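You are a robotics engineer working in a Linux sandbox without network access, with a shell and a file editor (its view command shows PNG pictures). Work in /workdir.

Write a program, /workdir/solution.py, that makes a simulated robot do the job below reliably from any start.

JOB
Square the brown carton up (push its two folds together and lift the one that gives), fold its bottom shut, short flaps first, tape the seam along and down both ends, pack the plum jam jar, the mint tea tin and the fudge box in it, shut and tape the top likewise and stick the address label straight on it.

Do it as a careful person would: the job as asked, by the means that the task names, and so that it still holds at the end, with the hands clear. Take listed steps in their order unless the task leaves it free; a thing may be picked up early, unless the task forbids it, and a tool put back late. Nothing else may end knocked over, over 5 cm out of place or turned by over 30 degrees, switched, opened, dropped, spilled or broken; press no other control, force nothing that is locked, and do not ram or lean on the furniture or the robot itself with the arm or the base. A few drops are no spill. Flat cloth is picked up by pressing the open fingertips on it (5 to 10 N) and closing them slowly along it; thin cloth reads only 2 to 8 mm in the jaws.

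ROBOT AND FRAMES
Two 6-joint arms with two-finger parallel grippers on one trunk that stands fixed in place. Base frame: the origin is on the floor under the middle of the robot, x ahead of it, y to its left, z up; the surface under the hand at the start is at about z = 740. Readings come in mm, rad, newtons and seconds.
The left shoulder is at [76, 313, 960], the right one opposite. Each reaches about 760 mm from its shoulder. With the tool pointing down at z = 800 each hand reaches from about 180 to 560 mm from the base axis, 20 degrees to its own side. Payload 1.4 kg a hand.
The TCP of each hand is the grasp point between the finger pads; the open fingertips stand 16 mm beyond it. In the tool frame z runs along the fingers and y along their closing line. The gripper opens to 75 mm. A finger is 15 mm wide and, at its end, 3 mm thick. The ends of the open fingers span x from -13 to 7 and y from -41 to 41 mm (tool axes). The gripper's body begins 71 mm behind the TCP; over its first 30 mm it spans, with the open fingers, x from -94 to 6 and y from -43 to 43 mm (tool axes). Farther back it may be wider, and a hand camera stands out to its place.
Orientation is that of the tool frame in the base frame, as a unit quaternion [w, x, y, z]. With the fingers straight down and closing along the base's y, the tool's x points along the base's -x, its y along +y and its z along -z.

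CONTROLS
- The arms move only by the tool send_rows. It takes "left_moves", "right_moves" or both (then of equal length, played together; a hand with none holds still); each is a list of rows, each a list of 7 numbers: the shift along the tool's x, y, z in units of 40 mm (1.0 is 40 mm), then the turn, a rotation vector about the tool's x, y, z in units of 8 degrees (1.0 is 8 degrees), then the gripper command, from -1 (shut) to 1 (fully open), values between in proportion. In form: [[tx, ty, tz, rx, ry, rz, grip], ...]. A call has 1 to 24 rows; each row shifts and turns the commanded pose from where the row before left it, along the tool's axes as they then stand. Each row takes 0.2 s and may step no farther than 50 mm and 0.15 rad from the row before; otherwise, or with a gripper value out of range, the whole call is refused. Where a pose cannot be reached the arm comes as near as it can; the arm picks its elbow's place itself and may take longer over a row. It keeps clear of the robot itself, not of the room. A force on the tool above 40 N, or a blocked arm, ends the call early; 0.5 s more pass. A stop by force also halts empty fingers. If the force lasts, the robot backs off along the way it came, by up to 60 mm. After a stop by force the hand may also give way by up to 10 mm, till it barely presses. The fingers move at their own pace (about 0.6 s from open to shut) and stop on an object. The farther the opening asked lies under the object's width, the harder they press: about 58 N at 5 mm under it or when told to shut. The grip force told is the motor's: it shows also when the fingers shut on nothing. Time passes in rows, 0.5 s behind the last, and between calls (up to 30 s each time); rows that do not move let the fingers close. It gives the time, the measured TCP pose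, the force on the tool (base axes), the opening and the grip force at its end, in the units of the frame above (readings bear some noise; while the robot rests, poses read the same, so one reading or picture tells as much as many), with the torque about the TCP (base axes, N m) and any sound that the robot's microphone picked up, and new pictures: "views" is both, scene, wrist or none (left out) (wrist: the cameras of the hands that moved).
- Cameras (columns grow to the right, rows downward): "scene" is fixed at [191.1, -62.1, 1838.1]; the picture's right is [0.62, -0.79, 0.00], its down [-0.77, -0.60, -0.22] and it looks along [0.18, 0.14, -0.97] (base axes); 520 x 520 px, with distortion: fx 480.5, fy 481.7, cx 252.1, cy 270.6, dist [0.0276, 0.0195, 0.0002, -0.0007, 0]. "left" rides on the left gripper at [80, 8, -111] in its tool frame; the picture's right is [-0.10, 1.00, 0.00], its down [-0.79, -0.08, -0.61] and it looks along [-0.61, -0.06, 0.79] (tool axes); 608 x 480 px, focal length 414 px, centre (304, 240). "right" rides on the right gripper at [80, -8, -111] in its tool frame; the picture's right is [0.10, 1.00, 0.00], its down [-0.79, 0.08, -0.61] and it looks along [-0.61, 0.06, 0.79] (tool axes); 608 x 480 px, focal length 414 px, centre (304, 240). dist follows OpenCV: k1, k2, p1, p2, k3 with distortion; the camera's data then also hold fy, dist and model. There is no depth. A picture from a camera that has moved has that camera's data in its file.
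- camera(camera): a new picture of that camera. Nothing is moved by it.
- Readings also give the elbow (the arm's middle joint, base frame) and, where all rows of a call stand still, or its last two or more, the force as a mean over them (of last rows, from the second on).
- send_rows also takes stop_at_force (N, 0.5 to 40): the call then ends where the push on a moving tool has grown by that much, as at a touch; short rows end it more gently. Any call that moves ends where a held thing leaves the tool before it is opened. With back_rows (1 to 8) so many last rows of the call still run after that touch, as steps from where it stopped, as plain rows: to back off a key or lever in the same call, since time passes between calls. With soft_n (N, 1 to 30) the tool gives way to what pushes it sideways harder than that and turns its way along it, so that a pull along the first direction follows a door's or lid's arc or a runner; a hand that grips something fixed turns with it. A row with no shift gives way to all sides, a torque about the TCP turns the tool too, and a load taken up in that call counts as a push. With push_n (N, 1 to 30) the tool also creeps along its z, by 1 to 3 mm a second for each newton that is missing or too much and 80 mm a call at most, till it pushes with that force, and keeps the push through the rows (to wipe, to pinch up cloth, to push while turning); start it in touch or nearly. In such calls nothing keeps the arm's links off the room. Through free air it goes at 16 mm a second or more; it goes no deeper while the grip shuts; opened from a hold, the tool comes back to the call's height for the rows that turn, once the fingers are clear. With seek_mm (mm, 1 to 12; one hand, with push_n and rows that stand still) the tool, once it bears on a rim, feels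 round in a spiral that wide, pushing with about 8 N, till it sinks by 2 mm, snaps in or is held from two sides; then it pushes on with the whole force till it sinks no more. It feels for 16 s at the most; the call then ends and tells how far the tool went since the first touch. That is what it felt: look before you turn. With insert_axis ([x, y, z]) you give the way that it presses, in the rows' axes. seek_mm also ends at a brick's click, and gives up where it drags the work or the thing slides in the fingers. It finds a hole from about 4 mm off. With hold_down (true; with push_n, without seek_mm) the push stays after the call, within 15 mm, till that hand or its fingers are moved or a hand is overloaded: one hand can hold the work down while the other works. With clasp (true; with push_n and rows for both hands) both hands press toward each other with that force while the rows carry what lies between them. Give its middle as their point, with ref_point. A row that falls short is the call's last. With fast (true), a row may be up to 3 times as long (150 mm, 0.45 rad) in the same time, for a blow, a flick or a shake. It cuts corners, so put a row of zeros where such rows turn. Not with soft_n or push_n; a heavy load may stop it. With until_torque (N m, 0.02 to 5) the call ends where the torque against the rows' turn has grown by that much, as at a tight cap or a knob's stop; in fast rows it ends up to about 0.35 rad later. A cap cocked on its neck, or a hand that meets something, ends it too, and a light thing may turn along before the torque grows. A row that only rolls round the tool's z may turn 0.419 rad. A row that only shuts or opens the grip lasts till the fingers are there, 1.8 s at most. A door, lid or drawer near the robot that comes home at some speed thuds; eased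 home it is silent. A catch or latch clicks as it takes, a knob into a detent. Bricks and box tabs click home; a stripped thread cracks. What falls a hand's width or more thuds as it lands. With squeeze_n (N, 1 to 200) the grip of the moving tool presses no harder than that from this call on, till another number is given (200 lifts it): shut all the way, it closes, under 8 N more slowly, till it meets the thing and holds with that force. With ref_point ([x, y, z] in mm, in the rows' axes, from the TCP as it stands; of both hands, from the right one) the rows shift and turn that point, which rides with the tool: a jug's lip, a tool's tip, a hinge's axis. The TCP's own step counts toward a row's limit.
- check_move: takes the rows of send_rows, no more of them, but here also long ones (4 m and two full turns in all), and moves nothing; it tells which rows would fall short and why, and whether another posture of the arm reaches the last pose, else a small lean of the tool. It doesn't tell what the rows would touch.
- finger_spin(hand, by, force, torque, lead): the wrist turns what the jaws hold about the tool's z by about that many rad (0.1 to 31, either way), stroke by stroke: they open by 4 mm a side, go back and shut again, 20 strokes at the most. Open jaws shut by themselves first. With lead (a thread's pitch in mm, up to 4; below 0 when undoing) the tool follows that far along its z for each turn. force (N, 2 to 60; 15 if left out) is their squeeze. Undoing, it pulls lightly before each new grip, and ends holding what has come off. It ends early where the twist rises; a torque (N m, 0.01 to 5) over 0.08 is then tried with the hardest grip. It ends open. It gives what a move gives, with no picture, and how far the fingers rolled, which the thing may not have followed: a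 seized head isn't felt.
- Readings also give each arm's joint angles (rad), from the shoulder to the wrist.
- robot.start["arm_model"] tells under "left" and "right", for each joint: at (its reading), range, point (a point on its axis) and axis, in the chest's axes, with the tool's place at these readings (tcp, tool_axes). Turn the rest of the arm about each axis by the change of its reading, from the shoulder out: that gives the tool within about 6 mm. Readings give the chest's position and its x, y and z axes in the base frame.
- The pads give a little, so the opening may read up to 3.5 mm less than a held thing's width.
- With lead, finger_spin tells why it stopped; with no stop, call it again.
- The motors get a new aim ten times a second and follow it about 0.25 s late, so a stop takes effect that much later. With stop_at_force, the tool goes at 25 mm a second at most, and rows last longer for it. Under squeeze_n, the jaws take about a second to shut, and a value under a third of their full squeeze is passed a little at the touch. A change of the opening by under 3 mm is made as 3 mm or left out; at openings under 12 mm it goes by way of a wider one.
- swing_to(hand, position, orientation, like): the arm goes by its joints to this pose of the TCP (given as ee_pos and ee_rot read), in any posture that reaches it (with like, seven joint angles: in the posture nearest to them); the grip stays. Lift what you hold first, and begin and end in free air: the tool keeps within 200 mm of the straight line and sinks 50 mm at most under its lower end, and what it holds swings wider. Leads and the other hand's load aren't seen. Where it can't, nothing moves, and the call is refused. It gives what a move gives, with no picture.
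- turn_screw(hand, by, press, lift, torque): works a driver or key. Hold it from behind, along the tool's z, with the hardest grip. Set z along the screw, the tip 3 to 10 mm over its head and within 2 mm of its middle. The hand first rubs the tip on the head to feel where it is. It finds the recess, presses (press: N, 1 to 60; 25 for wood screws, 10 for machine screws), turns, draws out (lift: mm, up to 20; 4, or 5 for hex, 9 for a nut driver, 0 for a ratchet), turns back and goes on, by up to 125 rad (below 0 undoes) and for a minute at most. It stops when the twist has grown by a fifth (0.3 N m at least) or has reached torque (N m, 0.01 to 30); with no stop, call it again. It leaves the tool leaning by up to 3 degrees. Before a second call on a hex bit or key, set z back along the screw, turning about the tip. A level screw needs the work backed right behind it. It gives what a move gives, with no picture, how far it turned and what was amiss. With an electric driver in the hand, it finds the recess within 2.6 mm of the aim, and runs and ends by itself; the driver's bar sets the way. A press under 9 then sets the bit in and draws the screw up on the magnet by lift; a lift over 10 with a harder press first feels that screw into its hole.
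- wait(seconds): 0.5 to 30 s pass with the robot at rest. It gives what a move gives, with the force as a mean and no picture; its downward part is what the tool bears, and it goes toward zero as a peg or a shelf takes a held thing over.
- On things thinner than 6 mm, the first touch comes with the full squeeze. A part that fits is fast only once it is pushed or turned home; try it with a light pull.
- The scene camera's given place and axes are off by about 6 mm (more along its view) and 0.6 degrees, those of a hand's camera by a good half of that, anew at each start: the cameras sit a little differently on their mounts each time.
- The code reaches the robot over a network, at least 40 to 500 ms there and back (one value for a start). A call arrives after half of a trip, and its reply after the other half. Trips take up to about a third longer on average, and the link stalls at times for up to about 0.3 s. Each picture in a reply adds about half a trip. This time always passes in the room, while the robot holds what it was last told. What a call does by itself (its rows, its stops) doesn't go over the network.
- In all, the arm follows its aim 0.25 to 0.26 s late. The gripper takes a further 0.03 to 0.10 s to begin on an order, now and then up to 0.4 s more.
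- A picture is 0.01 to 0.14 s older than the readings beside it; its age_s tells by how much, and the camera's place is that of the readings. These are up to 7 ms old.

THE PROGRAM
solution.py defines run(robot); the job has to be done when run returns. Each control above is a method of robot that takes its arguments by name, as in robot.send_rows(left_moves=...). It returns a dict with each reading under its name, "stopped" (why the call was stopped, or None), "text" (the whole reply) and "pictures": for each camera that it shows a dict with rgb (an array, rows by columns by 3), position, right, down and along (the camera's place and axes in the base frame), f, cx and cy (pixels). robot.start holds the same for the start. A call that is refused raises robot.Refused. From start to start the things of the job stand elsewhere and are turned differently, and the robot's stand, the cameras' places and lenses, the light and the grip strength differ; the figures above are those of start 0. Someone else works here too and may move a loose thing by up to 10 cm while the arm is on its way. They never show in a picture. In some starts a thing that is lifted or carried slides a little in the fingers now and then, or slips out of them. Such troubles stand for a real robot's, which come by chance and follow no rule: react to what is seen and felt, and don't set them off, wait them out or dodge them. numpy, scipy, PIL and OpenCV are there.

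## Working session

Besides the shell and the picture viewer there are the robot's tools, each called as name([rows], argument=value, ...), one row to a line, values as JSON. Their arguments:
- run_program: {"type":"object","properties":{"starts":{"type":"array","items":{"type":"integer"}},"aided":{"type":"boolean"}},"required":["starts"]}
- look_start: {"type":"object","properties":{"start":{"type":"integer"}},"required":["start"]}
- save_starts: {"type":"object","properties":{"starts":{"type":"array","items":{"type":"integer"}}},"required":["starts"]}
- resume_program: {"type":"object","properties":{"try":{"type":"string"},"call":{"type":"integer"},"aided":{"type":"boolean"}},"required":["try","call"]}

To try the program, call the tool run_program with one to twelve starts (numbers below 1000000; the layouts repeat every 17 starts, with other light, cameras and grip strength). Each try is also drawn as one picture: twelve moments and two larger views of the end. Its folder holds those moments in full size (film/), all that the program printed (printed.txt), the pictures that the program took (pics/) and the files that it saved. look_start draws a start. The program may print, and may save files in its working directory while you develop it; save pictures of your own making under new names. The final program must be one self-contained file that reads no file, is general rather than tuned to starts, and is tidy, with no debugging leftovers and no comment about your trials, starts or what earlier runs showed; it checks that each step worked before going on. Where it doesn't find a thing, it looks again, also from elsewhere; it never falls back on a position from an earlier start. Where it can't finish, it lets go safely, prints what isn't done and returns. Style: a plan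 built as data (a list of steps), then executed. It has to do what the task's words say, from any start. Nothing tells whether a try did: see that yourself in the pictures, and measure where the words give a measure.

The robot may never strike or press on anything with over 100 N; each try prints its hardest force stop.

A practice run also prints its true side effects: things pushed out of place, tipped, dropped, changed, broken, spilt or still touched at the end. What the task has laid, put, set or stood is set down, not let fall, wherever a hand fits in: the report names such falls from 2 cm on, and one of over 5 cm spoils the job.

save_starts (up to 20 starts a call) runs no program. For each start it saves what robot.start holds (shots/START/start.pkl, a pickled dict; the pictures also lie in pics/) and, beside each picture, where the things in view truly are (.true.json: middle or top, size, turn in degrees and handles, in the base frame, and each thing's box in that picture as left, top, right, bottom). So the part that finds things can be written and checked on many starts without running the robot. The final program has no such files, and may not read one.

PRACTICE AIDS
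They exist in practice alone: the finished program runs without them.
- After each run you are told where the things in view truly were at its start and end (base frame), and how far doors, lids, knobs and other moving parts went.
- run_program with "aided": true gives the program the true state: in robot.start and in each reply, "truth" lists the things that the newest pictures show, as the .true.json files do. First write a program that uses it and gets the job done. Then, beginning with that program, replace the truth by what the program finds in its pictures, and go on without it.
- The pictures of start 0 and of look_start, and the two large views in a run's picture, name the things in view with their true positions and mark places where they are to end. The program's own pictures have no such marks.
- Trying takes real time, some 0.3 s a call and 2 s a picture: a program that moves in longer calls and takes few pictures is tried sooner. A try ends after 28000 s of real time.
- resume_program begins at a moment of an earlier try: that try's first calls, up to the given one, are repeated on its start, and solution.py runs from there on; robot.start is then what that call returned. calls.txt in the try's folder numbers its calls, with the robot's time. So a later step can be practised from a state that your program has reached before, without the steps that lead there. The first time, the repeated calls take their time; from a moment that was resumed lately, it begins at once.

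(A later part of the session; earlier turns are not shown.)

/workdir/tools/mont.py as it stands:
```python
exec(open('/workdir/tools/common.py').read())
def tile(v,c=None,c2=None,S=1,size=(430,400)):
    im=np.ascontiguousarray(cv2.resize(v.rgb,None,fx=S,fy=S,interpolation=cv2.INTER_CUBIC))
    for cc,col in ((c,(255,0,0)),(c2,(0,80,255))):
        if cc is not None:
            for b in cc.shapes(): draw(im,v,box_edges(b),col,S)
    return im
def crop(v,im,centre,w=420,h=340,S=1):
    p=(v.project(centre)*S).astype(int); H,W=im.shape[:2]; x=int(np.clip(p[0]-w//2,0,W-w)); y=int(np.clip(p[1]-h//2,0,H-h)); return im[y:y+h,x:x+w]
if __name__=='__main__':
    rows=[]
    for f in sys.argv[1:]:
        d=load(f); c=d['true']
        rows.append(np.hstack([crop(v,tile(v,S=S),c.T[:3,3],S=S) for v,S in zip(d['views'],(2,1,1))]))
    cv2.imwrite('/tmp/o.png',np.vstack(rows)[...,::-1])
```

```bash
cd /workdir && wc -l src/*.py && cat src/ORDER && cat src/find.py
```

```text
   345 src/arm.py
   203 src/body.py
   119 src/calib.py
    59 src/cam.py
    47 src/carton.py
   148 src/find.py
    94 src/fit.py
   212 src/flaps.py
   107 src/gun.py
   270 src/job.py
   227 src/kin.py
    68 src/label.py
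   176 src/pack.py
    92 src/see.py
   169 src/square.py
    44 src/survey.py
   111 src/tape.py
   130 src/turn.py
   187 src/watch.py
  2808 total
src/kin.py src/cam.py src/body.py src/arm.py src/calib.py src/fit.py src/carton.py src/survey.py src/square.py
src/gun.py
src/turn.py
src/flaps.py
src/tape.py
src/pack.py
src/label.py
src/find.py
src/see.py src/watch.py src/job.py

# ---------------------------------------------------------------- finding things on the table

# Colours are told against the table's: log(red / green), log(blue / green), log(green).
GREEN, BROWN, PINK, ORANGE = (0, 0, 0), (0.41, -0.15, -0.1), (0.42, 0.02, -0.3), (0.54, -0.5, -0.2)
YELLOW, GOLD, MINT, BLUE = (0.32, -0.58, 0.1), (0.4, -0.62, -0.15), (-0.18, -0.07, -0.45), (-0.17, 0.49, -0.4)
WHITE, SLATE, PLUM, CREAM = (0.18, 0.15, 0.35), (0.15, 0.18, -0.75), (0.8, 0.14, -1.25), (0.21, 0.1, 0.4)
COLOUR_SPREAD = np.float32([0.08, 0.1, 0.33])
CELL = 4.0


def tints(rgb):
    light = np.log(cv2.GaussianBlur(rgb, (3, 3), 0).astype(np.float32) + 4)
    return np.dstack([light[..., 0] - light[..., 1], light[..., 2] - light[..., 1], light[..., 1]])


def table_tint(views):
    """The commonest green of one camera's pictures."""
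    pixels = np.vstack([tints(v.rgb)[::4, ::4].reshape(-1, 3) for v in views])
    pixels = pixels[(pixels[:, 0] + 0.4 * pixels[:, 1] < -0.12) & (pixels[:, 1] < -0.04) & (pixels[:, 2] > 3.9)]
    if len(pixels) < 200:
        raise Failed("the table is not in sight")
    tint = np.median(pixels, 0)
    for _ in range(6):
        tint = np.median(pixels[norm((pixels - tint) / COLOUR_SPREAD) < 1.2], 0)
    return tint


def likeness(view, colour):
    """How like the colour each pixel is; strong colours differ most from one camera to the next."""
    off = (tints(view.rgb) - view.tint - np.float32(colour)) / np.maximum(COLOUR_SPREAD, 0.27 * np.abs(np.float32(colour)) * np.float32([0.7, 1, 1]))
    return np.exp(-0.5 * np.sum(off * off, -1))


def colour_share(views, colour, points):
    """How well the colour fits at a grid of points, trusting steep looks most."""
    total, weights = 0, 0.03
    for view in views:
        rays = unit(points - view.T[:3, 3])
        weight = view.sample(points, view.mask.astype(np.float32)) * rays[..., 2] ** 2 * (rays @ view.T[:3, 2] > 0.5)
        total, weights = total + weight * view.sample(points, likeness(view, colour)), weights + weight
    return np.float32(total / weights)


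class Kind:
    """How a thing looks: level patches of colour with their weights; and in its frame, which lies as rest says, its edges and bulk."""

    def __init__(self, yaws, patches, edges, solids=(), shape=Box, rest=np.eye(4)):
        self.yaws, self.patches, self.edges = yaws, patches, np.vstack(edges)
        self.solids, self.shape, self.rest = solids, shape, rest

    def shapes(self, F):
        return [self.shape(F @ T, size) for T, size in self.solids]

    def outline(self, eyes):
        drums = [(size[0] / 2, T[2, 3] - size[2] / 2, T[2, 3] + size[2] / 2) for T, size in self.solids if self.shape is Cylinder]
        return np.vstack([self.edges, *(sides(*drum, eyes) for drum in drums)])

    def fallen(self, patches):
        """The same round thing on its side, its lid ahead."""
        rest = pose((-self.edges[..., 2].max() / 2, 0, self.edges[..., 0].max()), ry(90))
        return Kind(range(-180, 180, 10), patches, [self.edges], self.solids, self.shape, rest)

    def search(self, views, centre, reach):
        """The place within reach of the centre where the colours fit best, and how well."""
        size = int(max(norm(polygon[:, :2]).max() for _, polygon, _ in self.patches) / CELL) + 2
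        axis = CELL * np.arange(-size - int(reach / CELL), size + int(reach / CELL) + 1)
        ground = np.stack(np.broadcast_arrays(centre[0] + axis[:, None], centre[1] + axis, TABLE), -1)
        layers = {(colour, polygon[0, 2]) for colour, polygon, _ in self.patches}
        shares = {(colour, z): colour_share(views, colour, ground + z * Z) for colour, z in layers}
        found = []
        for yaw in self.yaws:
            score = 0
            for colour, polygon, weight in self.patches:
                corners = (polygon @ rz(yaw).T)[:, 1::-1] / CELL + size
                kernel = cv2.fillPoly(np.zeros((2 * size + 1,) * 2, np.float32), [(corners * 16).astype(np.int32)], 1, shift=4)
                score = score + cv2.filter2D(shares[colour, polygon[0, 2]], -1, weight * kernel / kernel.sum())[size:-size, size:-size]
            i, j = np.unravel_index(score.argmax(), score.shape)
            found.append((vec(*ground[i + size, j + size, :2], yaw), score[i, j]))
        return max(found, key=lambda option: option[1])

    def refine(self, views, place, level=TABLE, spread=7.0):
        """The place near the given one where the edges fit best, and how well."""
        def frames(x):
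            return flat(*x.T) @ self.rest

        start = vec(*place, level)
        edges = self.outline(apply(inv(frames(start)), [v.T[:3, 3] for v in views[-2:]]))
        turn = 0.6 * spread if len(self.yaws) > 1 else 1e-3
        x, score = fit_outline(views, lambda x: carried(frames(x), edges), start, (spread, spread, turn, 1.5),
                               lambda x: self.shapes(frames(x)), rounds=10, tries=120)
        return x[:3], score


def blot(colour, polygon, rim=1.5):
    """A patch of a colour that does not go on round it."""
    middle = polygon.mean(0)
    return [(colour, polygon, 1 + 1 / (rim**2 - 1)), (colour, middle + rim * (polygon - middle), -1 - 1 / (rim**2 - 1))]


def cuboid(a, b, low, high, centre=(0, 0, 0)):
    foot, top = rectangle(a, b, low) + centre, rectangle(a, b, high) + centre
    return np.vstack([loop(foot), loop(top), np.stack([foot, top], 1)])


def round_kind(colour, rims, drums):
    """A thing with a lid of that colour, from its rims (radius, height), the top one first, and its drums (radius, low, high)."""
    return Kind((0,), blot(colour, circle(*rims[0]) + 3 * Z, 1.7), [loop(circle(*rim)) for rim in rims],
                [(pose((low + high) / 2 * Z), (2 * radius, 2 * radius, high - low)) for radius, low, high in drums], Cylinder)


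TABLE_OUTLINE = np.array([(-400, 210, 0), (-170, 610, 0), (425, 610, 0), (425, -610, 0), (-400, -610, 0)], float)
LEAFLET_FACE = pose(132 * Z, ry(27))
HANDLE, HUB, TAPE_ROLL = rectangle(128, 23, 42) + 5 * X, circle(37.6, 54) + ROLL, circle(54.5, 54, 26) + ROLL
LABEL_OUTLINE = rectangle(*LABEL, 75) + LABEL[0] / 2 * X
FLAT_CARTON = rectangle(2 * FLAP_END, LONG + SHORT + 2 * BOARD, 10) - SHORT / 2 * Y
KINDS = {
    "table": Kind(range(-60, 31, 3), [(GREEN, TABLE_OUTLINE, 5), (GREEN, TABLE_OUTLINE * vec(1.2, 1.15, 1), -4)], [loop(TABLE_OUTLINE)[[0, 1, 4]]]),
    "leaflet": Kind(range(-90, 90), [], [loop(apply(LEAFLET_FACE @ turned(ry(90)), rectangle(297, 420)))],
                    [(LEAFLET_FACE @ pose(42 * X), (80, 420, 297))]),
    "tray": Kind(range(-90, 90, 6), blot(PINK, rectangle(200, 170, 8), 1.3), [loop(rectangle(198, 168, 12))],
                 [(pose(6 * Z), (200, 170, 12))]),
    "feeder": Kind(range(-75, 46, 5), blot(WHITE, LABEL_OUTLINE, 1.35) + [(SLATE, rectangle(120, 120, 75) + 84 * X, 1)],
                   [loop(LABEL_OUTLINE)], [(pose((83, 0, 37)), (118, 120, 74))]),
    "gun": Kind(range(-90, 135, 5), [(BLUE, HANDLE, 0.6), (BLUE, HUB, 0.6), (BLUE, TAPE_ROLL, -0.3), (ORANGE, TAPE_ROLL, 0.4)],
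                [loop(HANDLE), loop(HUB), loop(TAPE_ROLL), loop(circle(12, 54, 10) + ROLLER)]),
    "carton": Kind(range(-75, 46, 3), blot(BROWN, FLAT_CARTON, 1.25), [loop(FLAT_CARTON)]),
    FUDGE: Kind(range(-90, 90, 6), blot(YELLOW, rectangle(100, 45, 43)), [cuboid(100, 45, 0, 40)], [(pose(20 * Z), (100, 45, 40))]),
    JAR: round_kind(GOLD, ((24.5, 68), (24.5, 57), (27, 1)), ((27, 0, 50), (24.5, 56, 68))),
    TIN: round_kind(MINT, ((25.5, 70), (25.5, 57), (25.5, 53), (25.5, 0)), ((25.5, 0, 70),)),
}
JAR_BODY = rectangle(54, 46, 42) - 6 * X
FALLEN = {JAR: KINDS[JAR].fallen([(PLUM, JAR_BODY, 2), (CREAM, JAR_BODY, 0.6), (GOLD, rectangle(12, 42, 42) + 28 * X, 0.4)]),
          TIN: KINDS[TIN].fallen(blot(MINT, rectangle(70, 46, 42)))}


def leaflet_place(points, views):
    """The leaflet's stand is the one slanting plane on which many of the pictures' shared points lie."""
    points = points[(points[:, 2] > TABLE + 85) & (points[:, 2] < TABLE + 270) & (norm(points[:, :2]) < 1100)]
    yaws = np.arange(-80.0, 41)
    local = np.einsum("nj,kji->kni", points - (TABLE + LEAFLET_FACE[2, 3]) * Z, rz(yaws) @ LEAFLET_FACE[:3, :3])
    counts = np.array([np.histogram(depths, np.arange(200, 1100, 6))[0] for depths in local[..., 0]])
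    if counts.max() < 15:
        raise Failed("the leaflet is not in sight")
    k, n = np.unravel_index(counts.argmax(), counts.shape)
    depth = 203 + 6 * n
    across = np.percentile(local[k, abs(local[k, :, 0] - depth) < 7, 1], (2, 98)).mean()
    return KINDS["leaflet"].refine(views, vec(*(rz(yaws[k]) @ vec(depth / cos(27), across, 0))[:2], yaws[k]), spread=12)[0]
```

```bash
cd /workdir && cat src/job.py && cat tools/t && cat tools/ev_find.py
```

```text
# ---------------------------------------------------------------- the job

class Job(Body):
    """The robot, and what it has seen of the things and done with them."""

    def __init__(self, robot):
        super().__init__(robot)
        self.places, self.kinds, self.dropped, self.taping_places = {}, dict(KINDS), set(), {}
        self.goods = {goods.name: goods for goods in goods_to_pack()}
        self.points = self.carton = self.seen = self.seen_at = self.gun_home = self.label = self.trouble = self.left = None
        self.gun_in_hand, self.strip_laid = GUN_AS_TAKEN, False

    def level(self, name, place):
        """The height that a thing stands at: the tray's floor or the table."""
        if name in self.goods and "tray" in self.places:
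            return TABLE + 4 * np.all(abs(apply(inv(self.frame("tray")), vec(*place[:2], 0))[:2]) < (95, 80))
        return TABLE

    def frame(self, name):
        return flat(*self.places[name], self.level(name, self.places[name])) @ self.kinds[name].rest

    def put(self, name, place):
        self.places[name] = place
        F = self.frame(name)
        if name == "table":
            self.table = np.float32(apply(F, TABLE_OUTLINE)[:, :2])
        else:
            self.things[name] = [Balls(placed(lying_gun(place), GUN_BALLS))] if name == "gun" else KINDS[name].shapes(F)
        if name == "feeder":
            self.things["label"] = [Box(F @ pose(LABEL_OUTLINE.mean(0)), (*LABEL, 8))]

    def lose(self, arm):
        """What has slipped from a hand is taken to lie under it till it is seen."""
        if arm.holds in self.goods or arm.holds == "gun":
            self.dropped.add(arm.holds)
            self.put(arm.holds, vec(*arm.tip[:2], self.places[arm.holds][2]))
        arm.unload()

    def expect(self, carton):
        self.carton, self.things["carton"] = carton, carton.shapes()

    def back_off(self, hand):
        """Withdraw a hand from whatever it has come near to."""
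        arm = self.arms[hand]
        if not arm.holds and self.room(hand, arm.q, arm.width) < 15:
            ways = unit(np.array([Z, -arm.pose[:3, 2], Z - arm.pose[:3, 2]]))
            q = ik(hand, shifted(arm.pose, ways[:, None] * vec(15, 30, 45)[:, None]))
            room = self.room(hand, q, arm.width).sum(1) - 999 * (margin(q).min(1) < 0)
            self.move(step=10, **{hand: shifted(arm.pose, 45 * ways[room.argmax()])})


def places_near(wish, *ranges):
    return nearest(grid(*ranges).T, wish, (1, 1, 2.5))


def plan_squaring(job, place, drifts=((10, 5, 0), (4, 10, -2))):
    """All that is done to the lying carton; it creeps a little meanwhile."""
    if job.carton.shear < LOOSE:
        plan_loosening(job, lying(place, 2))
    plan_pushing(job, lying(place + (6, 0, 0), 12))
    for drift in drifts:
        plan_setting(job, lying(place + drift, 50))
    plan_standing_up(job, lying(place + (4, 8, -5), 92), (place[0], 50, -10))


def lies_well(job):
    return can(plan_squaring, job, job.carton.base(), [(6, 6, 0)])


def spare(job, plan, *args):
    """How much reach and room a plan has to spare; 0 is plenty."""
    job.worth = 0
    return job.worth if can(plan, job, *args) else -np.inf


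def draw_carton_near(job):
    def plan(place):
        plan_slide(job, job.carton, place)
        plan_squaring(job, place)

    def roomy(place):
        return can(job.need_room, lying(place, 2).shapes() + lying(place, FULLY_BENT).shapes(), 4)

    here = spare(job, plan_squaring, job.carton.base())
    if here < -7:
        places = places_near((485, 45, -12), range(380, 516, 15), range(-40, 185, 11), range(-36, 21, 8))
        place = job.best_place(filter(roomy, places), plan, 16)
        if spare(job, plan_squaring, place) > here + 1.5:
            slide(job, place)


def make_loose(job):
    if job.carton.shear < LOOSE:
        loosen(job)


def shut(place, below):
    return Carton(upright(place, below), 90, [48, 90, 48, 90] + [90 * below] * 4)


def taping_places(job, below):
    """Where the carton is best taped, standing on its open flaps or on its bottom; a good place has good ones round it."""
    if below not in job.taping_places:
        axes = range(395, 546, 15), range(-30, 96, 25), range(-32, 1, 6)
        places = grid(*axes).T
        worths = np.maximum([spare(job, plan_gun_run, shut(place, below)) for place in places], -5)
        around = uniform_filter(worths.reshape([len(axis) for axis in axes]), 3, mode="nearest").ravel() - worths
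        hopes = worths + around / 2 - norm((places - (470, 20, -15)) / (400, 150, 25))
        first = np.argsort(-hopes)[:16]
        worths = around[first] / 2 + [spare(job, plan_taping, shut(place, below)) for place in places[first]]
        job.taping_places[below] = places[first[np.argsort(-worths)]][:np.isfinite(worths).sum()]
    return job.taping_places[below]


def stand_carton_up(job):
    places = [*taping_places(job, False)[:6], *places_near((430, 40, -10), range(390, 481, 30), range(10, 101, 30), (-20, 0, 20))]
    stand_up(job, job.best_place(places, lambda place: plan_standing_up(job, job.carton, place), 3))


def bring_to_gun(job):
    places, here = taping_places(job, job.carton.taped), spare(job, plan_taping, job.carton)
    if here < -2 and len(places) and spare(job, plan_taping, shut(places[0], job.carton.taped)) > here + 1:
        shift_carton(job, places, CARTON_WEIGHT + sum(goods.weight for goods in job.goods.values() if goods.packed))


def packing_places(job):
    def plan(job, place):
        carton = Carton(upright(place, True), 90, [0] * 4 + [90] * 4)
        job.need_room(carton.shapes(), 15)
        for goods in job.goods.values():
            job.best_of(lambda hand, grasp: plan_put_in(job, hand, goods, carton, grasp), itertools.product(HANDS, goods.grasps), 1)

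    places = [*taping_places(job, True)[:6], *places_near((450, 30, -15), range(410, 491, 20), (10, 30, 50), (-20, -10))]
    return list(itertools.islice((place for place in places if can(plan, job, place)), 8))


def make_way(job):
    if job.carton.flaps[[0, 2]].max() > 4.5:
        spread_long_flaps(job)


def fold_short_flap(job, k):
    if not can(fold_flap, job, k):
        see_carton(job)
        spread_long_flaps(job)
        see_carton(job)
        fold_flap(job, k)


def fold_second_long_flap(job):
    fold_flap(job, 0 if job.carton.flaps[0] < job.carton.flaps[2] else 2)


def tape(job):
    if not job.holder("gun"):
        take_gun(job)
    tape_seam(job)


def stick_label(job):
    if not job.holder("label"):
        peel_label(job)
    lay_label(job)
    press_label(job)


def clear_hands(job):
    for hand in HANDS * 3:
        if not can(job.park, hand):
            can(job.back_off, hand)


Step = collections.namedtuple("Step", "what do look done", defaults=(None, None))
TRIES = 5


def closing(end):
    """The steps that shut and tape the end of the carton that is up."""
    return [
        Step(f"fold the {end}'s near short flap", lambda job: fold_short_flap(job, 3), see_carton, lambda job: job.carton.flaps[3] > 35),
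        Step(f"crease the {end}'s near short flap", lambda job: crease_flap(job, 3), see_carton, lambda job: job.carton.flaps[3] > 72),
        Step(f"fold the {end}'s far short flap", lambda job: fold_short_flap(job, 1), see_carton, lambda job: job.carton.flaps[1] > 35),
        Step(f"fold the {end}'s first long flap", lambda job: fold_first_long_flap(job, 1), see_carton,
             lambda job: job.carton.flaps[[0, 2]].max() > 35 and job.carton.flaps[1] > 72),
        Step(f"fold the {end}'s second long flap", fold_second_long_flap, see_carton, lambda job: job.carton.flaps[[0, 2]].min() > 35),
        Step(f"bring the {end} within the tape gun's reach", bring_to_gun, see_carton, lambda job: can(plan_taping, job, job.carton)),
        Step(f"tape the {end}", tape, see_tape, lambda job: job.strip_laid),
        Step("lay the tape gun down", put_gun_down, None, lambda job: not job.holder("gun")),
    ]


PLAN = [
    Step("look round", survey),
    Step("find the things", find_things),
    Step("draw the flat carton within reach", draw_carton_near, see_carton, lies_well),
    Step("lift the fold that gives", make_loose, see_carton, lambda job: job.carton.shear > 35 or job.carton.shear >= LOOSE and lies_well(job)),
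    Step("push the folds together", push_folds, see_carton, lambda job: job.carton.shear > 35),
    Step("set the carton square", set_square, see_carton, lambda job: job.carton.shear > 76),
    Step("stand the carton bottom up", stand_carton_up, see_carton, lambda job: job.carton.T[2, 2] > 0.9),
    *closing("bottom"),
    Step("turn the carton on its end", lambda job: turn_on_end(job, packing_places(job)), see_carton, lambda job: job.carton.T[2, 2] < 0.5),
    Step("turn the carton open end up", lambda job: turn_open_end_up(job, packing_places(job)), see_carton, lambda job: job.carton.taped),
    Step("spread flaps that lean in", make_way, see_carton, lambda job: True),
    *[Step(f"pack the {name}", lambda job, name=name: pack(job, name), see_carton, lambda job, name=name: job.goods[name].packed)
      for name in (FUDGE, JAR, TIN)],
    *closing("top"),
    Step("put the tape gun back", put_gun_back, lambda job: find(job, "gun"), gun_is_home),
    Step("stick the label on", stick_label),
    Step("take the hands away", clear_hands, see_carton),
]


def attempt(job, what, action):
    """Gives what went wrong, if anything did."""
    try:
        action(job)
    except (Failed, job.robot.Refused) as error:
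        print(f"trouble as I {what}: {error}")
        for hand in HANDS:
            with contextlib.suppress(Failed, job.robot.Refused):
                job.back_off(hand)
        return str(error)
    return None


def works(job, step):
    """Try a step and look at the outcome; one with no check has worked when nothing went wrong in it."""
    job.trouble = attempt(job, step.what, step.do)
    if step.look and all(attempt(job, "look at the work", step.look) for _ in range(2)):
        raise Failed("I cannot see how the work stands")
    return step.done(job) if step.done else not job.trouble


def carry_out(job, steps):
    """Do each step till it is seen to have worked; where a failure has undone the steps before, go back to them."""
    n, failures = 0, collections.Counter()
    while n < len(steps):
        job.left = steps[n:]
        if works(job, steps[n]):
            n += 1
            continue
        failures[n] += 1
        if failures[n] == TRIES:
            raise Failed(job.trouble or "it did not work")
        while n and steps[n - 1].done and not steps[n - 1].done(job):
            n -= 1


def leave_off(job):
    """Set down what the hands hold and take them away."""
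    for hand in HANDS:
        held = job.arms[hand].holds
        if held in job.goods:
            attempt(job, "set the goods back", lambda job: set_back(job, hand, job.goods[held]))
        elif held:
            attempt(job, f"put the {held} down", put_gun_down if held == "gun" else lay_label)
    if job.gun_home is not None and not job.holder("gun") and not gun_is_home(job):
        attempt(job, "put the tape gun back", put_gun_back)
    attempt(job, "take the hands away", clear_hands)


def run(robot):
    job = Job(robot)
    try:
        carry_out(job, PLAN)
        print("The carton is packed, taped and labelled.")
    except Failed as error:
        leave_off(job)
        print(f"I could not {job.left[0].what}: {error}. Not done: {'; '.join(step.what for step in job.left)}.")
#!/bin/bash
# troubles of a run, short
cd /workdir; for d in runs/$(printf %03d $1)_*${2:-}; do echo "## ${d#*start} (L$((${d#*start}%17))) $(tail -1 $d/out.txt | cut -c1-70)"; awk '/^-- /{s=$2} /trouble|Error|STOP|NOTE|does not show/{l=$0; sub(/trouble as I [^:]*:/,"",l); sub(/stopped in row/,"",l); l=substr(l,1,95); if(l!=p && l!~/held thing left/ || s>17 && s!=22 && l!=p) print s":"l; p=l}' $d/out.txt | tr -s ' '; done
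exec(open('/workdir/tools/mont.py').read().split("if __name__")[0])
from multiprocessing import Pool
def tp(t,n):
    if n=='carton': return true_base(t)
    return true_places({**{k:t.get(k,dict(centre=[0,0,0],yaw=0,handles=[[0,0,0]])) for k in (FUDGE,JAR,TIN,'gift tray','address label','blue tape gun')},'brown carton inside':dict(yaw=0),'brown carton':dict(centre=[0,0,0])})[n]
def err(p,q,n):
    e=p-q; e[2]=wrap(e[2],180)*(n not in(JAR,TIN)); return e
def loc(f):
    d=load(f); n=d['name']; V=d['views']; K=KINDS[n]; p,fit=K.search(V,d['centre'],140 if len(V)==3 else 620); q=tp(d['truth'],n)
    lev=d['truth'][n]['centre'][2]-d['truth'][n]['size'][2]/2 if n in(FUDGE,JAR,TIN) else TABLE
    r,s=K.refine([v for v in V if v.hand],p,lev); return 'loc',n,f[5:8]+f[14:17]+f[22:27],fit,s,err(r,q,n)
def sur(f):
    d=load(f); run=re.search(r'runs/0*(\d+)_start(\d+)',f); V=offline(run[1]+'_'+run[2],'1').views; o=[]
    for n in ('tray','feeder','gun',FUDGE,JAR,TIN):
        p,fit=KINDS[n].search(V,d['places']['table'],620); r,s=KINDS[n].refine([v for v in V if v.hand],p,TABLE+4*(n in(FUDGE,JAR,TIN))); o.append(('sur',n,f[5:8]+f[14:17],fit,s,err(r,tp(d['truth'],n),n)))
    return o
def near(run):
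    job=offline(run,'2'); o=[]
    for k,(p,r) in run_pics(run).items():
        if 'scene' in p: continue
        for t in r.get('truth',[]):
            n=t['name']
            if n in (FUDGE,JAR,TIN) and t['tilt']==0 and t['centre'][2]-t['size'][2]/2<745.5 and norm(vec(*json.load(open(p[:-4]+'.json'))['position'])-t['centre'])<215:
                v=pic_view(job,p); q=vec(*t['centre'][:2],t['yaw'])
                if unit(vec(*t['centre'])-v.T[:3,3])@v.T[:3,2]<.88: continue
                r_,s=KINDS[n].refine([v],q+(-4,1,0),t['centre'][2]-t['size'][2]/2,3); o.append(('near',n,run+'/%d'%k,1,s,err(r_,q,n)))
    return o
if __name__=='__main__':
    P=Pool(2); R=[]
    if 'l' in sys.argv[1]: R+=P.map(loc,[f for f in glob.glob(f'runs/{sys.argv[2]}*/data/*locate.pkl') if '125' not in f and len(load(f)['views'])==3 ])
    if 's' in sys.argv[1]: R+=sum(P.map(sur,glob.glob(f'runs/{sys.argv[2]}*/data/*survey.pkl')),[])
    if 'n' in sys.argv[1]: R+=sum(P.map(near,[re.search(r'runs/0*(\d+)_start(\d+)',f).expand(r'\1_\2') for f in glob.glob(f'runs/{sys.argv[2]}*/state_17.pkl')]),[])
    pickle.dump(R,open('/tmp/R.pkl','wb'))
    for key in sorted({r[:2] for r in R}):
        A=[r for r in R if r[:2]==key]; E=np.array([r[5] for r in A])
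        tidy(*key,len(A),'fit',np.percentile([100*r[3] for r in A],(0,10,50)).round(),'edge',np.percentile([100*r[4] for r in A],(0,10,50)).round(),'err med',np.median(E,0),'dev max',abs(E-np.median(E,0)).max(0),[r[2] for r in A if norm(r[5][:2])>9][:6])
```

```bash
cd /workdir && cat src/watch.py src/survey.py src/calib.py
```

```text
# ---------------------------------------------------------------- watching the carton

PANEL_CORNERS = np.array([[(-a, 0, low), (-a, 0, high), (a, 0, high), (a, 0, low)] for a, low, high in
                          [*zip(WALL_LENGTH / 2 + 2, -HALF_DEPTH, HALF_DEPTH), *((a / 2 - BOARD, 0, FLAP) for a in np.tile(WALL_LENGTH, 2))]])
FLAP_ANGLES = np.arange(-30.0, 106, 3)


def brownness(view):
    """For each pixel, from -1 to 1, whether it shows board, which is redder in the shade."""
    red, blue, light = np.moveaxis(tints(view.rgb) - view.tint, -1, 0)
    shade = np.clip(-0.7 - light, 0, 1)
    off = np.hypot((red - 0.37 - 0.1 * shade) / (0.07 + 0.1 * shade), (blue + 0.15 + 0.3 * shade) / (0.09 + 0.3 * shade))
    return np.float32(np.maximum(np.tanh(2 * (1.5 - off)), likeness(view, ORANGE) * 2 - 1) * view.mask)


class CartonFit:
    """The carton in its pictures. It keeps to the side that it stands on; free are x, y, yaw, shear and the upper flaps."""

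    def __init__(self, views, expected, start=None):
        self.views, self.expected, self.given = views, expected, start or expected
        self.lies, self.open = abs(self.given.T[2, 1]) > 0.5, bool(self.given.T[2, 2] > 0.9 and expected.flaps[:4].min() < 80)
        self.start = np.r_[self.given.base() if self.lies else (*self.given.T[:2, 3], 0), self.given.shear, self.given.flaps[:4]]
        self.browns = [cv2.resize(brownness(v), None, fx=0.25, fy=0.25, interpolation=cv2.INTER_AREA) for v in views]

    def parts(self, x):
        x = np.moveaxis(x, -1, 0)
        T = lying_pose(x[:3], x[3]) if self.lies else flat(*x[:3]) @ shifted(self.given.T, -self.given.T[:3, 3] * (1, 1, 0))
        return T, x[3], np.stack(np.broadcast_arrays(*x[4:], *self.given.flaps[4:]), -1)

    def carton(self, x):
        return Carton(*self.parts(x))

    def corners(self, x, depth=BOARD):
        T, shear, flaps = self.parts(x)
        frames = T[..., None, :, :] @ panel_frames(shear, flaps)
        return (PANEL_CORNERS - depth * Y) @ np.swapaxes(frames[..., :3, :3], -1, -2) + frames[..., None, :3, 3]

    def outline(self, x):
        outer, inner = loop(self.corners(x)), loop(self.corners(x, 0))
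        return np.concatenate([e.reshape(len(x), -1, 2, 3) for e in (outer[:, :4], outer[:, 4:, :3], inner[:, 4:, :3])], 1)

    def cover(self, x, layers=None):
        """How much brown the carton covers in the pictures, less what it covers of other colours, in dm2."""
        corners, score = self.corners(x, BOARD / 2), np.zeros(len(x))
        for view, brown in zip(self.views, layers or self.browns):
            scale = (4 * norm(self.given.T[:3, 3] - view.T[:3, 3]) / view.K[0, 0] / 100) ** 2
            for n, panels in enumerate(((view.project(corners) - 1.5) * 4).astype(np.int32)):
                filled = np.zeros_like(brown)
                for panel in panels:
                    cv2.fillConvexPoly(filled, panel, 1, shift=4)
                score[n] += scale * np.vdot(filled, brown)
        return score

    def roughly(self, reach):
        """The carton by its colour alone, and how brown it shows (up to 1)."""
        spread = vec(reach, reach, reach / 3, 30 if self.lies else 3, *[25 if self.open else 1] * 4)
        rng, mean, cov = np.random.default_rng(2), self.start, np.diag(np.square(spread))
        for n in range(12):
            x = rng.multivariate_normal(mean, cov, 150 if n else 15 * reach)
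            x[0], x[:, 3] = mean, np.maximum(x[:, 3], 2)
            x[:, :2] = np.clip(x[:, :2], self.start[:2] - 2 * reach, self.start[:2] + 2 * reach)
            best = x[np.argsort(0.02 * np.sum(((x - self.start) / spread) ** 2, 1) - self.cover(x))[:20]]
            mean, cov = best.mean(0), 0.7 * np.cov(best.T) + 0.3 * cov
        return self.carton(mean), self.cover(best[:1])[0] / (self.cover(best[:1], [abs(brown) for brown in self.browns])[0] + 0.1)

    def by_edges(self, x, spread):
        dead_flat = self.lies and x[3] < 6.5
        free = np.r_[1, 1, 1, not dead_flat, [self.open] * 4]
        x = np.where(free, x, np.r_[x[:3], 2, self.expected.flaps[:4]])
        return fit_outline(self.views, self.outline, x, spread * np.maximum(free, 1e-3), lambda x: self.carton(x).shapes(), 9, 150)

    def flap_angle(self, x, k):
        """The angle at which a flap's edges show best, where they are in sight and no other edge runs along them."""
        options = np.tile(x, (len(FLAP_ANGLES), 1))
        options[:, 4 + k] = FLAP_ANGLES
        edges = loop(self.corners(options, BOARD / 2))
        points, tangents = along_segments(edges[:, 4 + k, :3], 7)
        others = along_segments(np.delete(edges[0], 4 + k, 0).reshape(1, -1, 2, 3), 3)[0][0]
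        covers = self.carton(x).shapes(but=(4 + k,))
        score = 30 * self.cover(options) - np.minimum(abs(FLAP_ANGLES - self.expected.flaps[k]), 20) / 7
        for view in self.views:
            seen = in_sight(view, points.reshape(-1, 3), covers).reshape(points.shape[:2])
            taken = cdist(view.project(points[seen]), view.project(np.vstack([others[in_sight(view, others, covers)], 9e3 * Z]))).min(1) < 2.5
            strength = edge_strength(view, points, tangents, 1.3)[seen] - 0.12
            score += np.bincount(np.nonzero(seen)[0], np.where(taken, np.minimum(strength, 0.04), strength), len(score))
        return FLAP_ANGLES[score.argmax()]

    def refined(self, x):
        for spread in (vec(5, 5, 2.5, 3, *[5] * 4), vec(2.5, 2.5, 1, 2, *[3] * 4)):
            for k in (0, 2, 1, 3) * self.open:
                x[4 + k] = self.flap_angle(x, k)
            x, score = self.by_edges(x, spread)
        return self.carton(x), score

    def closely(self):
        """The carton by its edges, and how well they show."""
        starts = [self.start.copy(), self.by_edges(self.start, vec(7, 7, 3, 3, *[8] * 4))[0]]
        return max(map(self.refined, starts), key=lambda option: option[1])


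def see_carton(job):
    """Look at the carton from afar, then from above on both sides; it may not be as it was meant to be."""
    if job.seen is job.carton and job.seen_at == job.moves:
        return
    clear_hands(job)
    free = [hand for hand in HANDS if not job.arms[hand].holds]
    views = [job.look(camera) for camera in ("scene", *free)]
    guesses = [job.carton] + [job.seen] * bool(abs(job.seen.T[2] - job.carton.T[2])[:3].max() > 0.5)
    options = []
    for reach in (30, 70):
        if not any(share > 0.75 for _, share in options):
            options += [CartonFit(views, guess).roughly(reach) for guess in guesses]
    carton = max(options, key=lambda option: option[1])[0]
    job.expect(carton)
    middle = corners(carton).mean(0)
    for hand in free:
        with contextlib.suppress(Failed):
            views.append(job.look_at(hand, middle, 430, bearing(middle - arm_base(hand)) + 15 * SIDE[hand], 55))
    carton, score = CartonFit(views, guesses[0], carton).closely()
    if score < 0.18:
        job.expect(guesses[0])
        raise Failed("the carton does not stand as it should")
    job.expect(carton)
    job.seen, job.seen_at, job.views = carton, job.moves, views


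def tape_shows(job):
    """Whether the board is more orange on both sides of the seam, all along it, than farther out."""
    spots = apply(seam_of(job.carton), np.array([[(x, y, 0) for x in range(-90, 91, 10)] for y in (-7, 7, -52, 52)]))
    blues = np.array([view.sample(spots, np.where(view.mask, tints(view.rgb)[..., 1], np.nan), np.nan) for view in job.views
                      if unit(view.T[:3, 3] - spots[0, 9])[2] > 0.5])
    less_blue = blues[:, 2:] - blues[:, :2] > 0.09
    return less_blue.any(0).mean(1).min() > 0.8


def see_tape(job):
    see_carton(job)
    if job.carton.flaps[:4].min() > 80 and not tape_shows(job):
        job.strip_laid = False
        job.expect(folded(job.carton, {0: HALF_SHUT, 2: HALF_SHUT}))
        see_carton(job)


# ---------------------------------------------------------------- watching what is held

def see_held(job, hand, F, middle, yaws, edges, solid):
    """A held thing's frame in the tool's: it may have slid or swung between the pads. edges are made for the eyes."""
    T, views = job.arms[hand].pose, [job.look(hand)]
    for yaw in yaws:
        with contextlib.suppress(Failed):
            views.append(job.look_at(OTHER[hand], apply(F, middle), 290, yaw, 25))
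    job.park(OTHER[hand])
    return inv(T) @ fit_held(views, T, F, edges(apply(inv(F), [v.T[:3, 3] for v in views])), solid, job.things["carton"])


def fit_held(views, T, F, edges, solid, covers):
    def frames(x):
        return T @ pose(x[..., :3], ry(x[..., 3])) @ inv(T) @ F

    x, score = fit_outline(views, lambda x: carried(frames(x), edges), np.zeros(4), vec(8, 2, 7, 4),
                           lambda x: [*covers, *solid(frames(x))], 16, 300)
    return frames(x * (score > 0.15))


def gun_edges(eyes):
    drums = ((54.5, ROLL), (12, ROLLER))
    rims = [loop(circle(radius, z, 24) + centre) for radius, centre in drums for z in (-25, 25)]
    return np.vstack([*rims, loop(circle(37.6, 25, 24) + ROLL), *(sides(radius, -25, 25, eyes, centre) for radius, centre in drums)])


def gun_solids(G):
    return [Cylinder(G @ pose(ROLL), (109, 109, 50)), Box(G @ pose((150, 5, -28)), (160, 55, 3)), Box(G @ pose(5 * X), (130, 23, 28))]


def see_gun_in_hand(job):
    arm = job.arms["right"]
    held = see_held(job, "right", arm.pose @ GUN_AS_TAKEN, ROLL + 30 * X, (-70, -25), gun_edges, gun_solids)
    job.gun_in_hand = held if norm(apply(held, ROLLER) - apply(GUN_AS_TAKEN, ROLLER)) > 7 else GUN_AS_TAKEN
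    arm.load = placed(job.gun_in_hand, GUN_BALLS)


def see_goods_in_hand(job, hand, goods):
    arm = job.arms[hand]
    F, kind = arm.pose @ inv(goods.grasp), KINDS[goods.name]
    held = see_held(job, hand, F, goods.size[2] / 2 * Z, [bearing(F[:, 0]) - 80 * SIDE[hand]], kind.outline, kind.shapes)
    goods.grasp, arm.load = inv(held), placed(held, goods.balls())

# ---------------------------------------------------------------- first look round

UNEXPLORED = [standing(flat(500, 0), (2000, 2000, 85)), standing(flat(800, 0), (420, 900, 275)),
              standing(flat(420, -630, -45), (230, 520, 275))]
SURVEY = [  # hand, target, distance, yaw, dip, roll
    ("left", (510, 370, 770), 380, 10, 55, 0),
    ("left", (520, 330, 770), 380, 40, 50, -60),
    ("left", (690, 100, 820), 430, -15, 25, 45),
    ("left", (700, 0, 850), 400, -45, 25, -50),
    ("left", (700, 0, 830), 480, -10, 40, 0),
    ("left", (430, 50, 745), 430, -40, 55, 0),
    ("left", (450, 50, 745), 400, -80, 50, 30),
    ("left", (520, -150, 780), 450, -35, 35, -60),
    ("left", (700, -50, 850), 480, -30, 10, 70),
    ("left", (540, 330, 770), 360, -20, 50, 50),
    ("right", (420, -480, 760), 400, -25, 55, 0),
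    ("right", (480, -330, 780), 370, -30, 50, 50),
    ("right", (500, -290, 790), 350, 20, 55, -50),
    ("right", (690, -100, 820), 430, 15, 25, -45),
    ("right", (700, 0, 850), 400, 45, 25, 50),
    ("right", (700, 0, 830), 480, 10, 40, 0),
    ("right", (430, 0, 745), 430, 40, 55, 0),
    ("right", (450, 0, 745), 400, 80, 50, -30),
    ("right", (700, 50, 850), 480, 30, 10, -70),
    ("right", (470, -400, 770), 380, 0, 45, 0),
]


def survey(job):
    job.things["unexplored"] = UNEXPLORED
    for hand in HANDS:
        job.swing(hand, job.arms[hand].q)
    job.views = [job.look_at(hand, vec(*target), *how) for hand, target, *how in SURVEY]
    for hand in HANDS:
        job.travel(hand, fk(hand, PARKED))
    job.views += [job.look(hand) for hand in HANDS]
    job.points = calibrate(job.views, job.arms)
    job.views.append(job.look("scene"))
    for camera in (*HANDS, "scene"):
        views = [v for v in job.views if (v.hand or "scene") == camera]
        job.tints[camera] = table_tint(views)
        for view in views:
            view.tint = job.tints[camera]

# ---------------------------------------------------------------- self-calibration

SEEN_TIPS = np.array([[6.0, -39.4, 16.0], [6.0, 39.6, 16.0]])
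DOUBT = [0.6, 0.5, 0.5, 3, 3, 3, 3, 3, 4, 0.3, 0.3, 0.3, 3, 3, 4]  # joints, camera place and turn, arm's place
PLAY = 0.13


def feature_tracks(views):
    """Rows of (point, view, column, row) for spots that show in several pictures."""
    sift, found = cv2.SIFT_create(1800, contrastThreshold=0.015), []
    for view in views:
        keys, d = sift.detectAndCompute(cv2.cvtColor(view.rgb, cv2.COLOR_RGB2GRAY), view.mask)
        d = np.zeros((0, 128), np.float32) if d is None else d
        found.append((np.reshape([k.pt for k in keys], (-1, 2)) - 0.25, np.sqrt(d / d.sum(1, keepdims=True))))
    parent = {}

    def root(a):
        while parent.setdefault(a, a) != a:
            a = parent[a]
        return a

    for i, j in itertools.combinations(range(len(views)), 2):
        if min(len(found[i][0]), len(found[j][0])) < 12:
            continue
        ra, rb = unit(views[i].rays(found[i][0])), unit(views[j].rays(found[j][0]))
        planes = unit(np.cross(ra, views[j].T[:3, 3] - views[i].T[:3, 3]))
        d = np.where(np.abs(planes @ rb.T) < 0.14, 1 - found[i][1] @ found[j][1].T, 1.0)
        best, two = d.argmin(1), np.partition(d, 1, axis=1)
        a = np.nonzero((two[:, 0] < 0.62 * two[:, 1]) & (d.argmin(0)[best] == np.arange(len(d))))[0]
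        if len(a) < 12:
            continue
        _, fits = cv2.findEssentialMat(found[i][0][a], found[j][0][best[a]], views[i].K, cv2.RANSAC, 0.999, 0.8)
        if fits is not None and fits.sum() >= max(12, 0.3 * len(a)):
            for k in a[fits.ravel() > 0]:
                parent[root((i, k))] = root((j, best[k]))
    groups = {}
    for a in list(parent):
        groups.setdefault(root(a), []).append(a)
    used, rows = np.zeros(len(views)), []
    for n, group in enumerate(sorted(groups.values(), key=len, reverse=True)):
        among = [i for i, _ in group]
        if len(set(among)) == len(among) and used[among].min() < 120:
            used[among] += 1
            rows += [(n, i, *found[i][0][k]) for i, k in group]
    return np.reshape(rows, (-1, 4))


def triangulate(cameras, point, view, rays):
    """The points, and by how much (rad) each ray misses its point."""
    R, origin = cameras[view, :3, :3], cameras[view, :3, 3]
    d = unit(np.einsum("nij,nj->ni", R, rays))
    across = np.eye(3) - d[:, :, None] * d[:, None, :]
    A, b = np.zeros((point.max() + 1, 3, 3)), np.zeros((point.max() + 1, 3))
    np.add.at(A, point, across)
    np.add.at(b, point, np.einsum("nij,nj->ni", across, origin))
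    P = np.linalg.solve(A + 1e-9 * np.eye(3), b[..., None])[..., 0]
    c = np.einsum("nji,nj->ni", R, P[point] - origin)
    return P, c[:, :2] / np.maximum(c[:, 2:], 50) - rays[:, :2]


def fingertip_pixels(views):
    """Where the open fingers end: they are dark in every picture, the background is not."""
    bright = np.sort([v.rgb.max(2) for v in views], 0)[-2].astype(np.float32)
    bright, tips = cv2.GaussianBlur(bright, (0, 0), 0.7), []
    for u, v in views[0].project(apply(views[0].T @ inv(views[0].held), SEEN_TIPS)).astype(int):
        patch = cv2.resize(bright[v - 40:v + 45, u - 45:u + 45], None, fx=4, fy=4)
        dark = patch < (np.percentile(patch, 3) + np.median(patch[:120])) / 2 + 5
        _, labels = cv2.connectedComponents(dark.astype(np.uint8))
        rows, cols = np.nonzero(labels == np.bincount(labels[-1][dark[-1]], minlength=1).argmax())
        end = rows < rows.min() + 8
        tips.append((u - 45 + (cols[end].mean() - 1.5) / 4, v - 40 + (rows.min() - 1.5) / 4))
    return np.array(tips)


def calibrate(views, arms):
    """Fit each arm's offsets so that all pictures agree; gives the points that they share."""
    tracks = feature_tracks(views)
    if len(tracks) < 300:
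        raise Failed("the pictures share too little to calibrate the arms")
    side = np.array([HANDS.index(v.hand) for v in views])
    readings, held, K = np.array([v.reading for v in views]), np.array([v.held for v in views]), views[0].K
    point, view = np.unique(tracks[:, 0], return_inverse=True)[1], tracks[:, 1].astype(int)
    rays = np.c_[(tracks[:, 2:] + 0.5 - K[:2, 2]) / K[0, 0], np.ones(len(tracks))]
    tips = [(fingertip_pixels([v for v in views if v.hand == h]) + 0.5 - K[:2, 2]) / K[0, 0] for h in HANDS]
    rest = [ik(h, pose(arm_base(h) + vec(300, 0, -50), FINGERS_DOWN)) for h in HANDS]
    spread = np.r_[DOUBT, DOUBT, np.full(6 * len(views), PLAY)]

    def unpack(x):
        own, play = (x * spread)[:30].reshape(2, 15), (x * spread)[30:].reshape(-1, 6)
        offsets, mounts = np.radians(own[:, :6]), pose(own[:, 6:9], from_rotvec(own[:, 9:12]))
        shifts = own[:, 12:] + [(fk(h, q) - fk(h, q + o))[:3, 3] + 3 * Z for h, q, o in zip(HANDS, rest, offsets)]
        q = readings + offsets[side] + np.radians(play)
        tools = [shifted(fk(h, q), shift - BASE_SHIFT[h]) for h, shift in zip(HANDS, shifts)]
        return offsets, mounts, shifts, np.where(side[:, None, None], tools[1], tools[0]) @ held @ mounts[side]

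    def misses(x):
        _, mounts, _, cameras = unpack(x)
        P, miss = triangulate(cameras, point, view, rays)
        seen = [apply(inv(held[side == k][0] @ mounts[k]), SEEN_TIPS) for k in (0, 1)]
        fingers = np.vstack([c[:, :2] / c[:, 2:] - t for c, t in zip(seen, tips)])
        return np.r_[miss.ravel() / 0.0012, fingers.ravel() / 0.003], P, miss

    x = np.zeros(len(spread))
    for n, scale in enumerate((20, 10, 6, 4, 3, 2, 2, 2)):
        free = np.eye(len(x))[:30 if n < 4 else None]
        e = misses(x)[0]
        w = 1 / np.sqrt(1 + (e / scale) ** 2)
        J = np.array([(misses(x + 1e-3 * d)[0] - e) * w for d in free]) / 1e-3
        x = x - np.linalg.solve(J @ J.T + np.eye(len(free)), J @ (e * w) + free @ x) @ free
    _, P, miss = misses(x)
    if np.median(norm(miss)) > 0.002:
        raise Failed("the arms' pictures do not agree")
    offsets, mounts, shifts, cameras = unpack(x)
    for k, h in enumerate(HANDS):
        arms[h].recalibrate(offsets[k], mounts[k], shifts[k])
    for v, T in zip(views, cameras):
        v.T = T
    return P[np.bincount(point, norm(miss)) / np.bincount(point) < 0.002]
```

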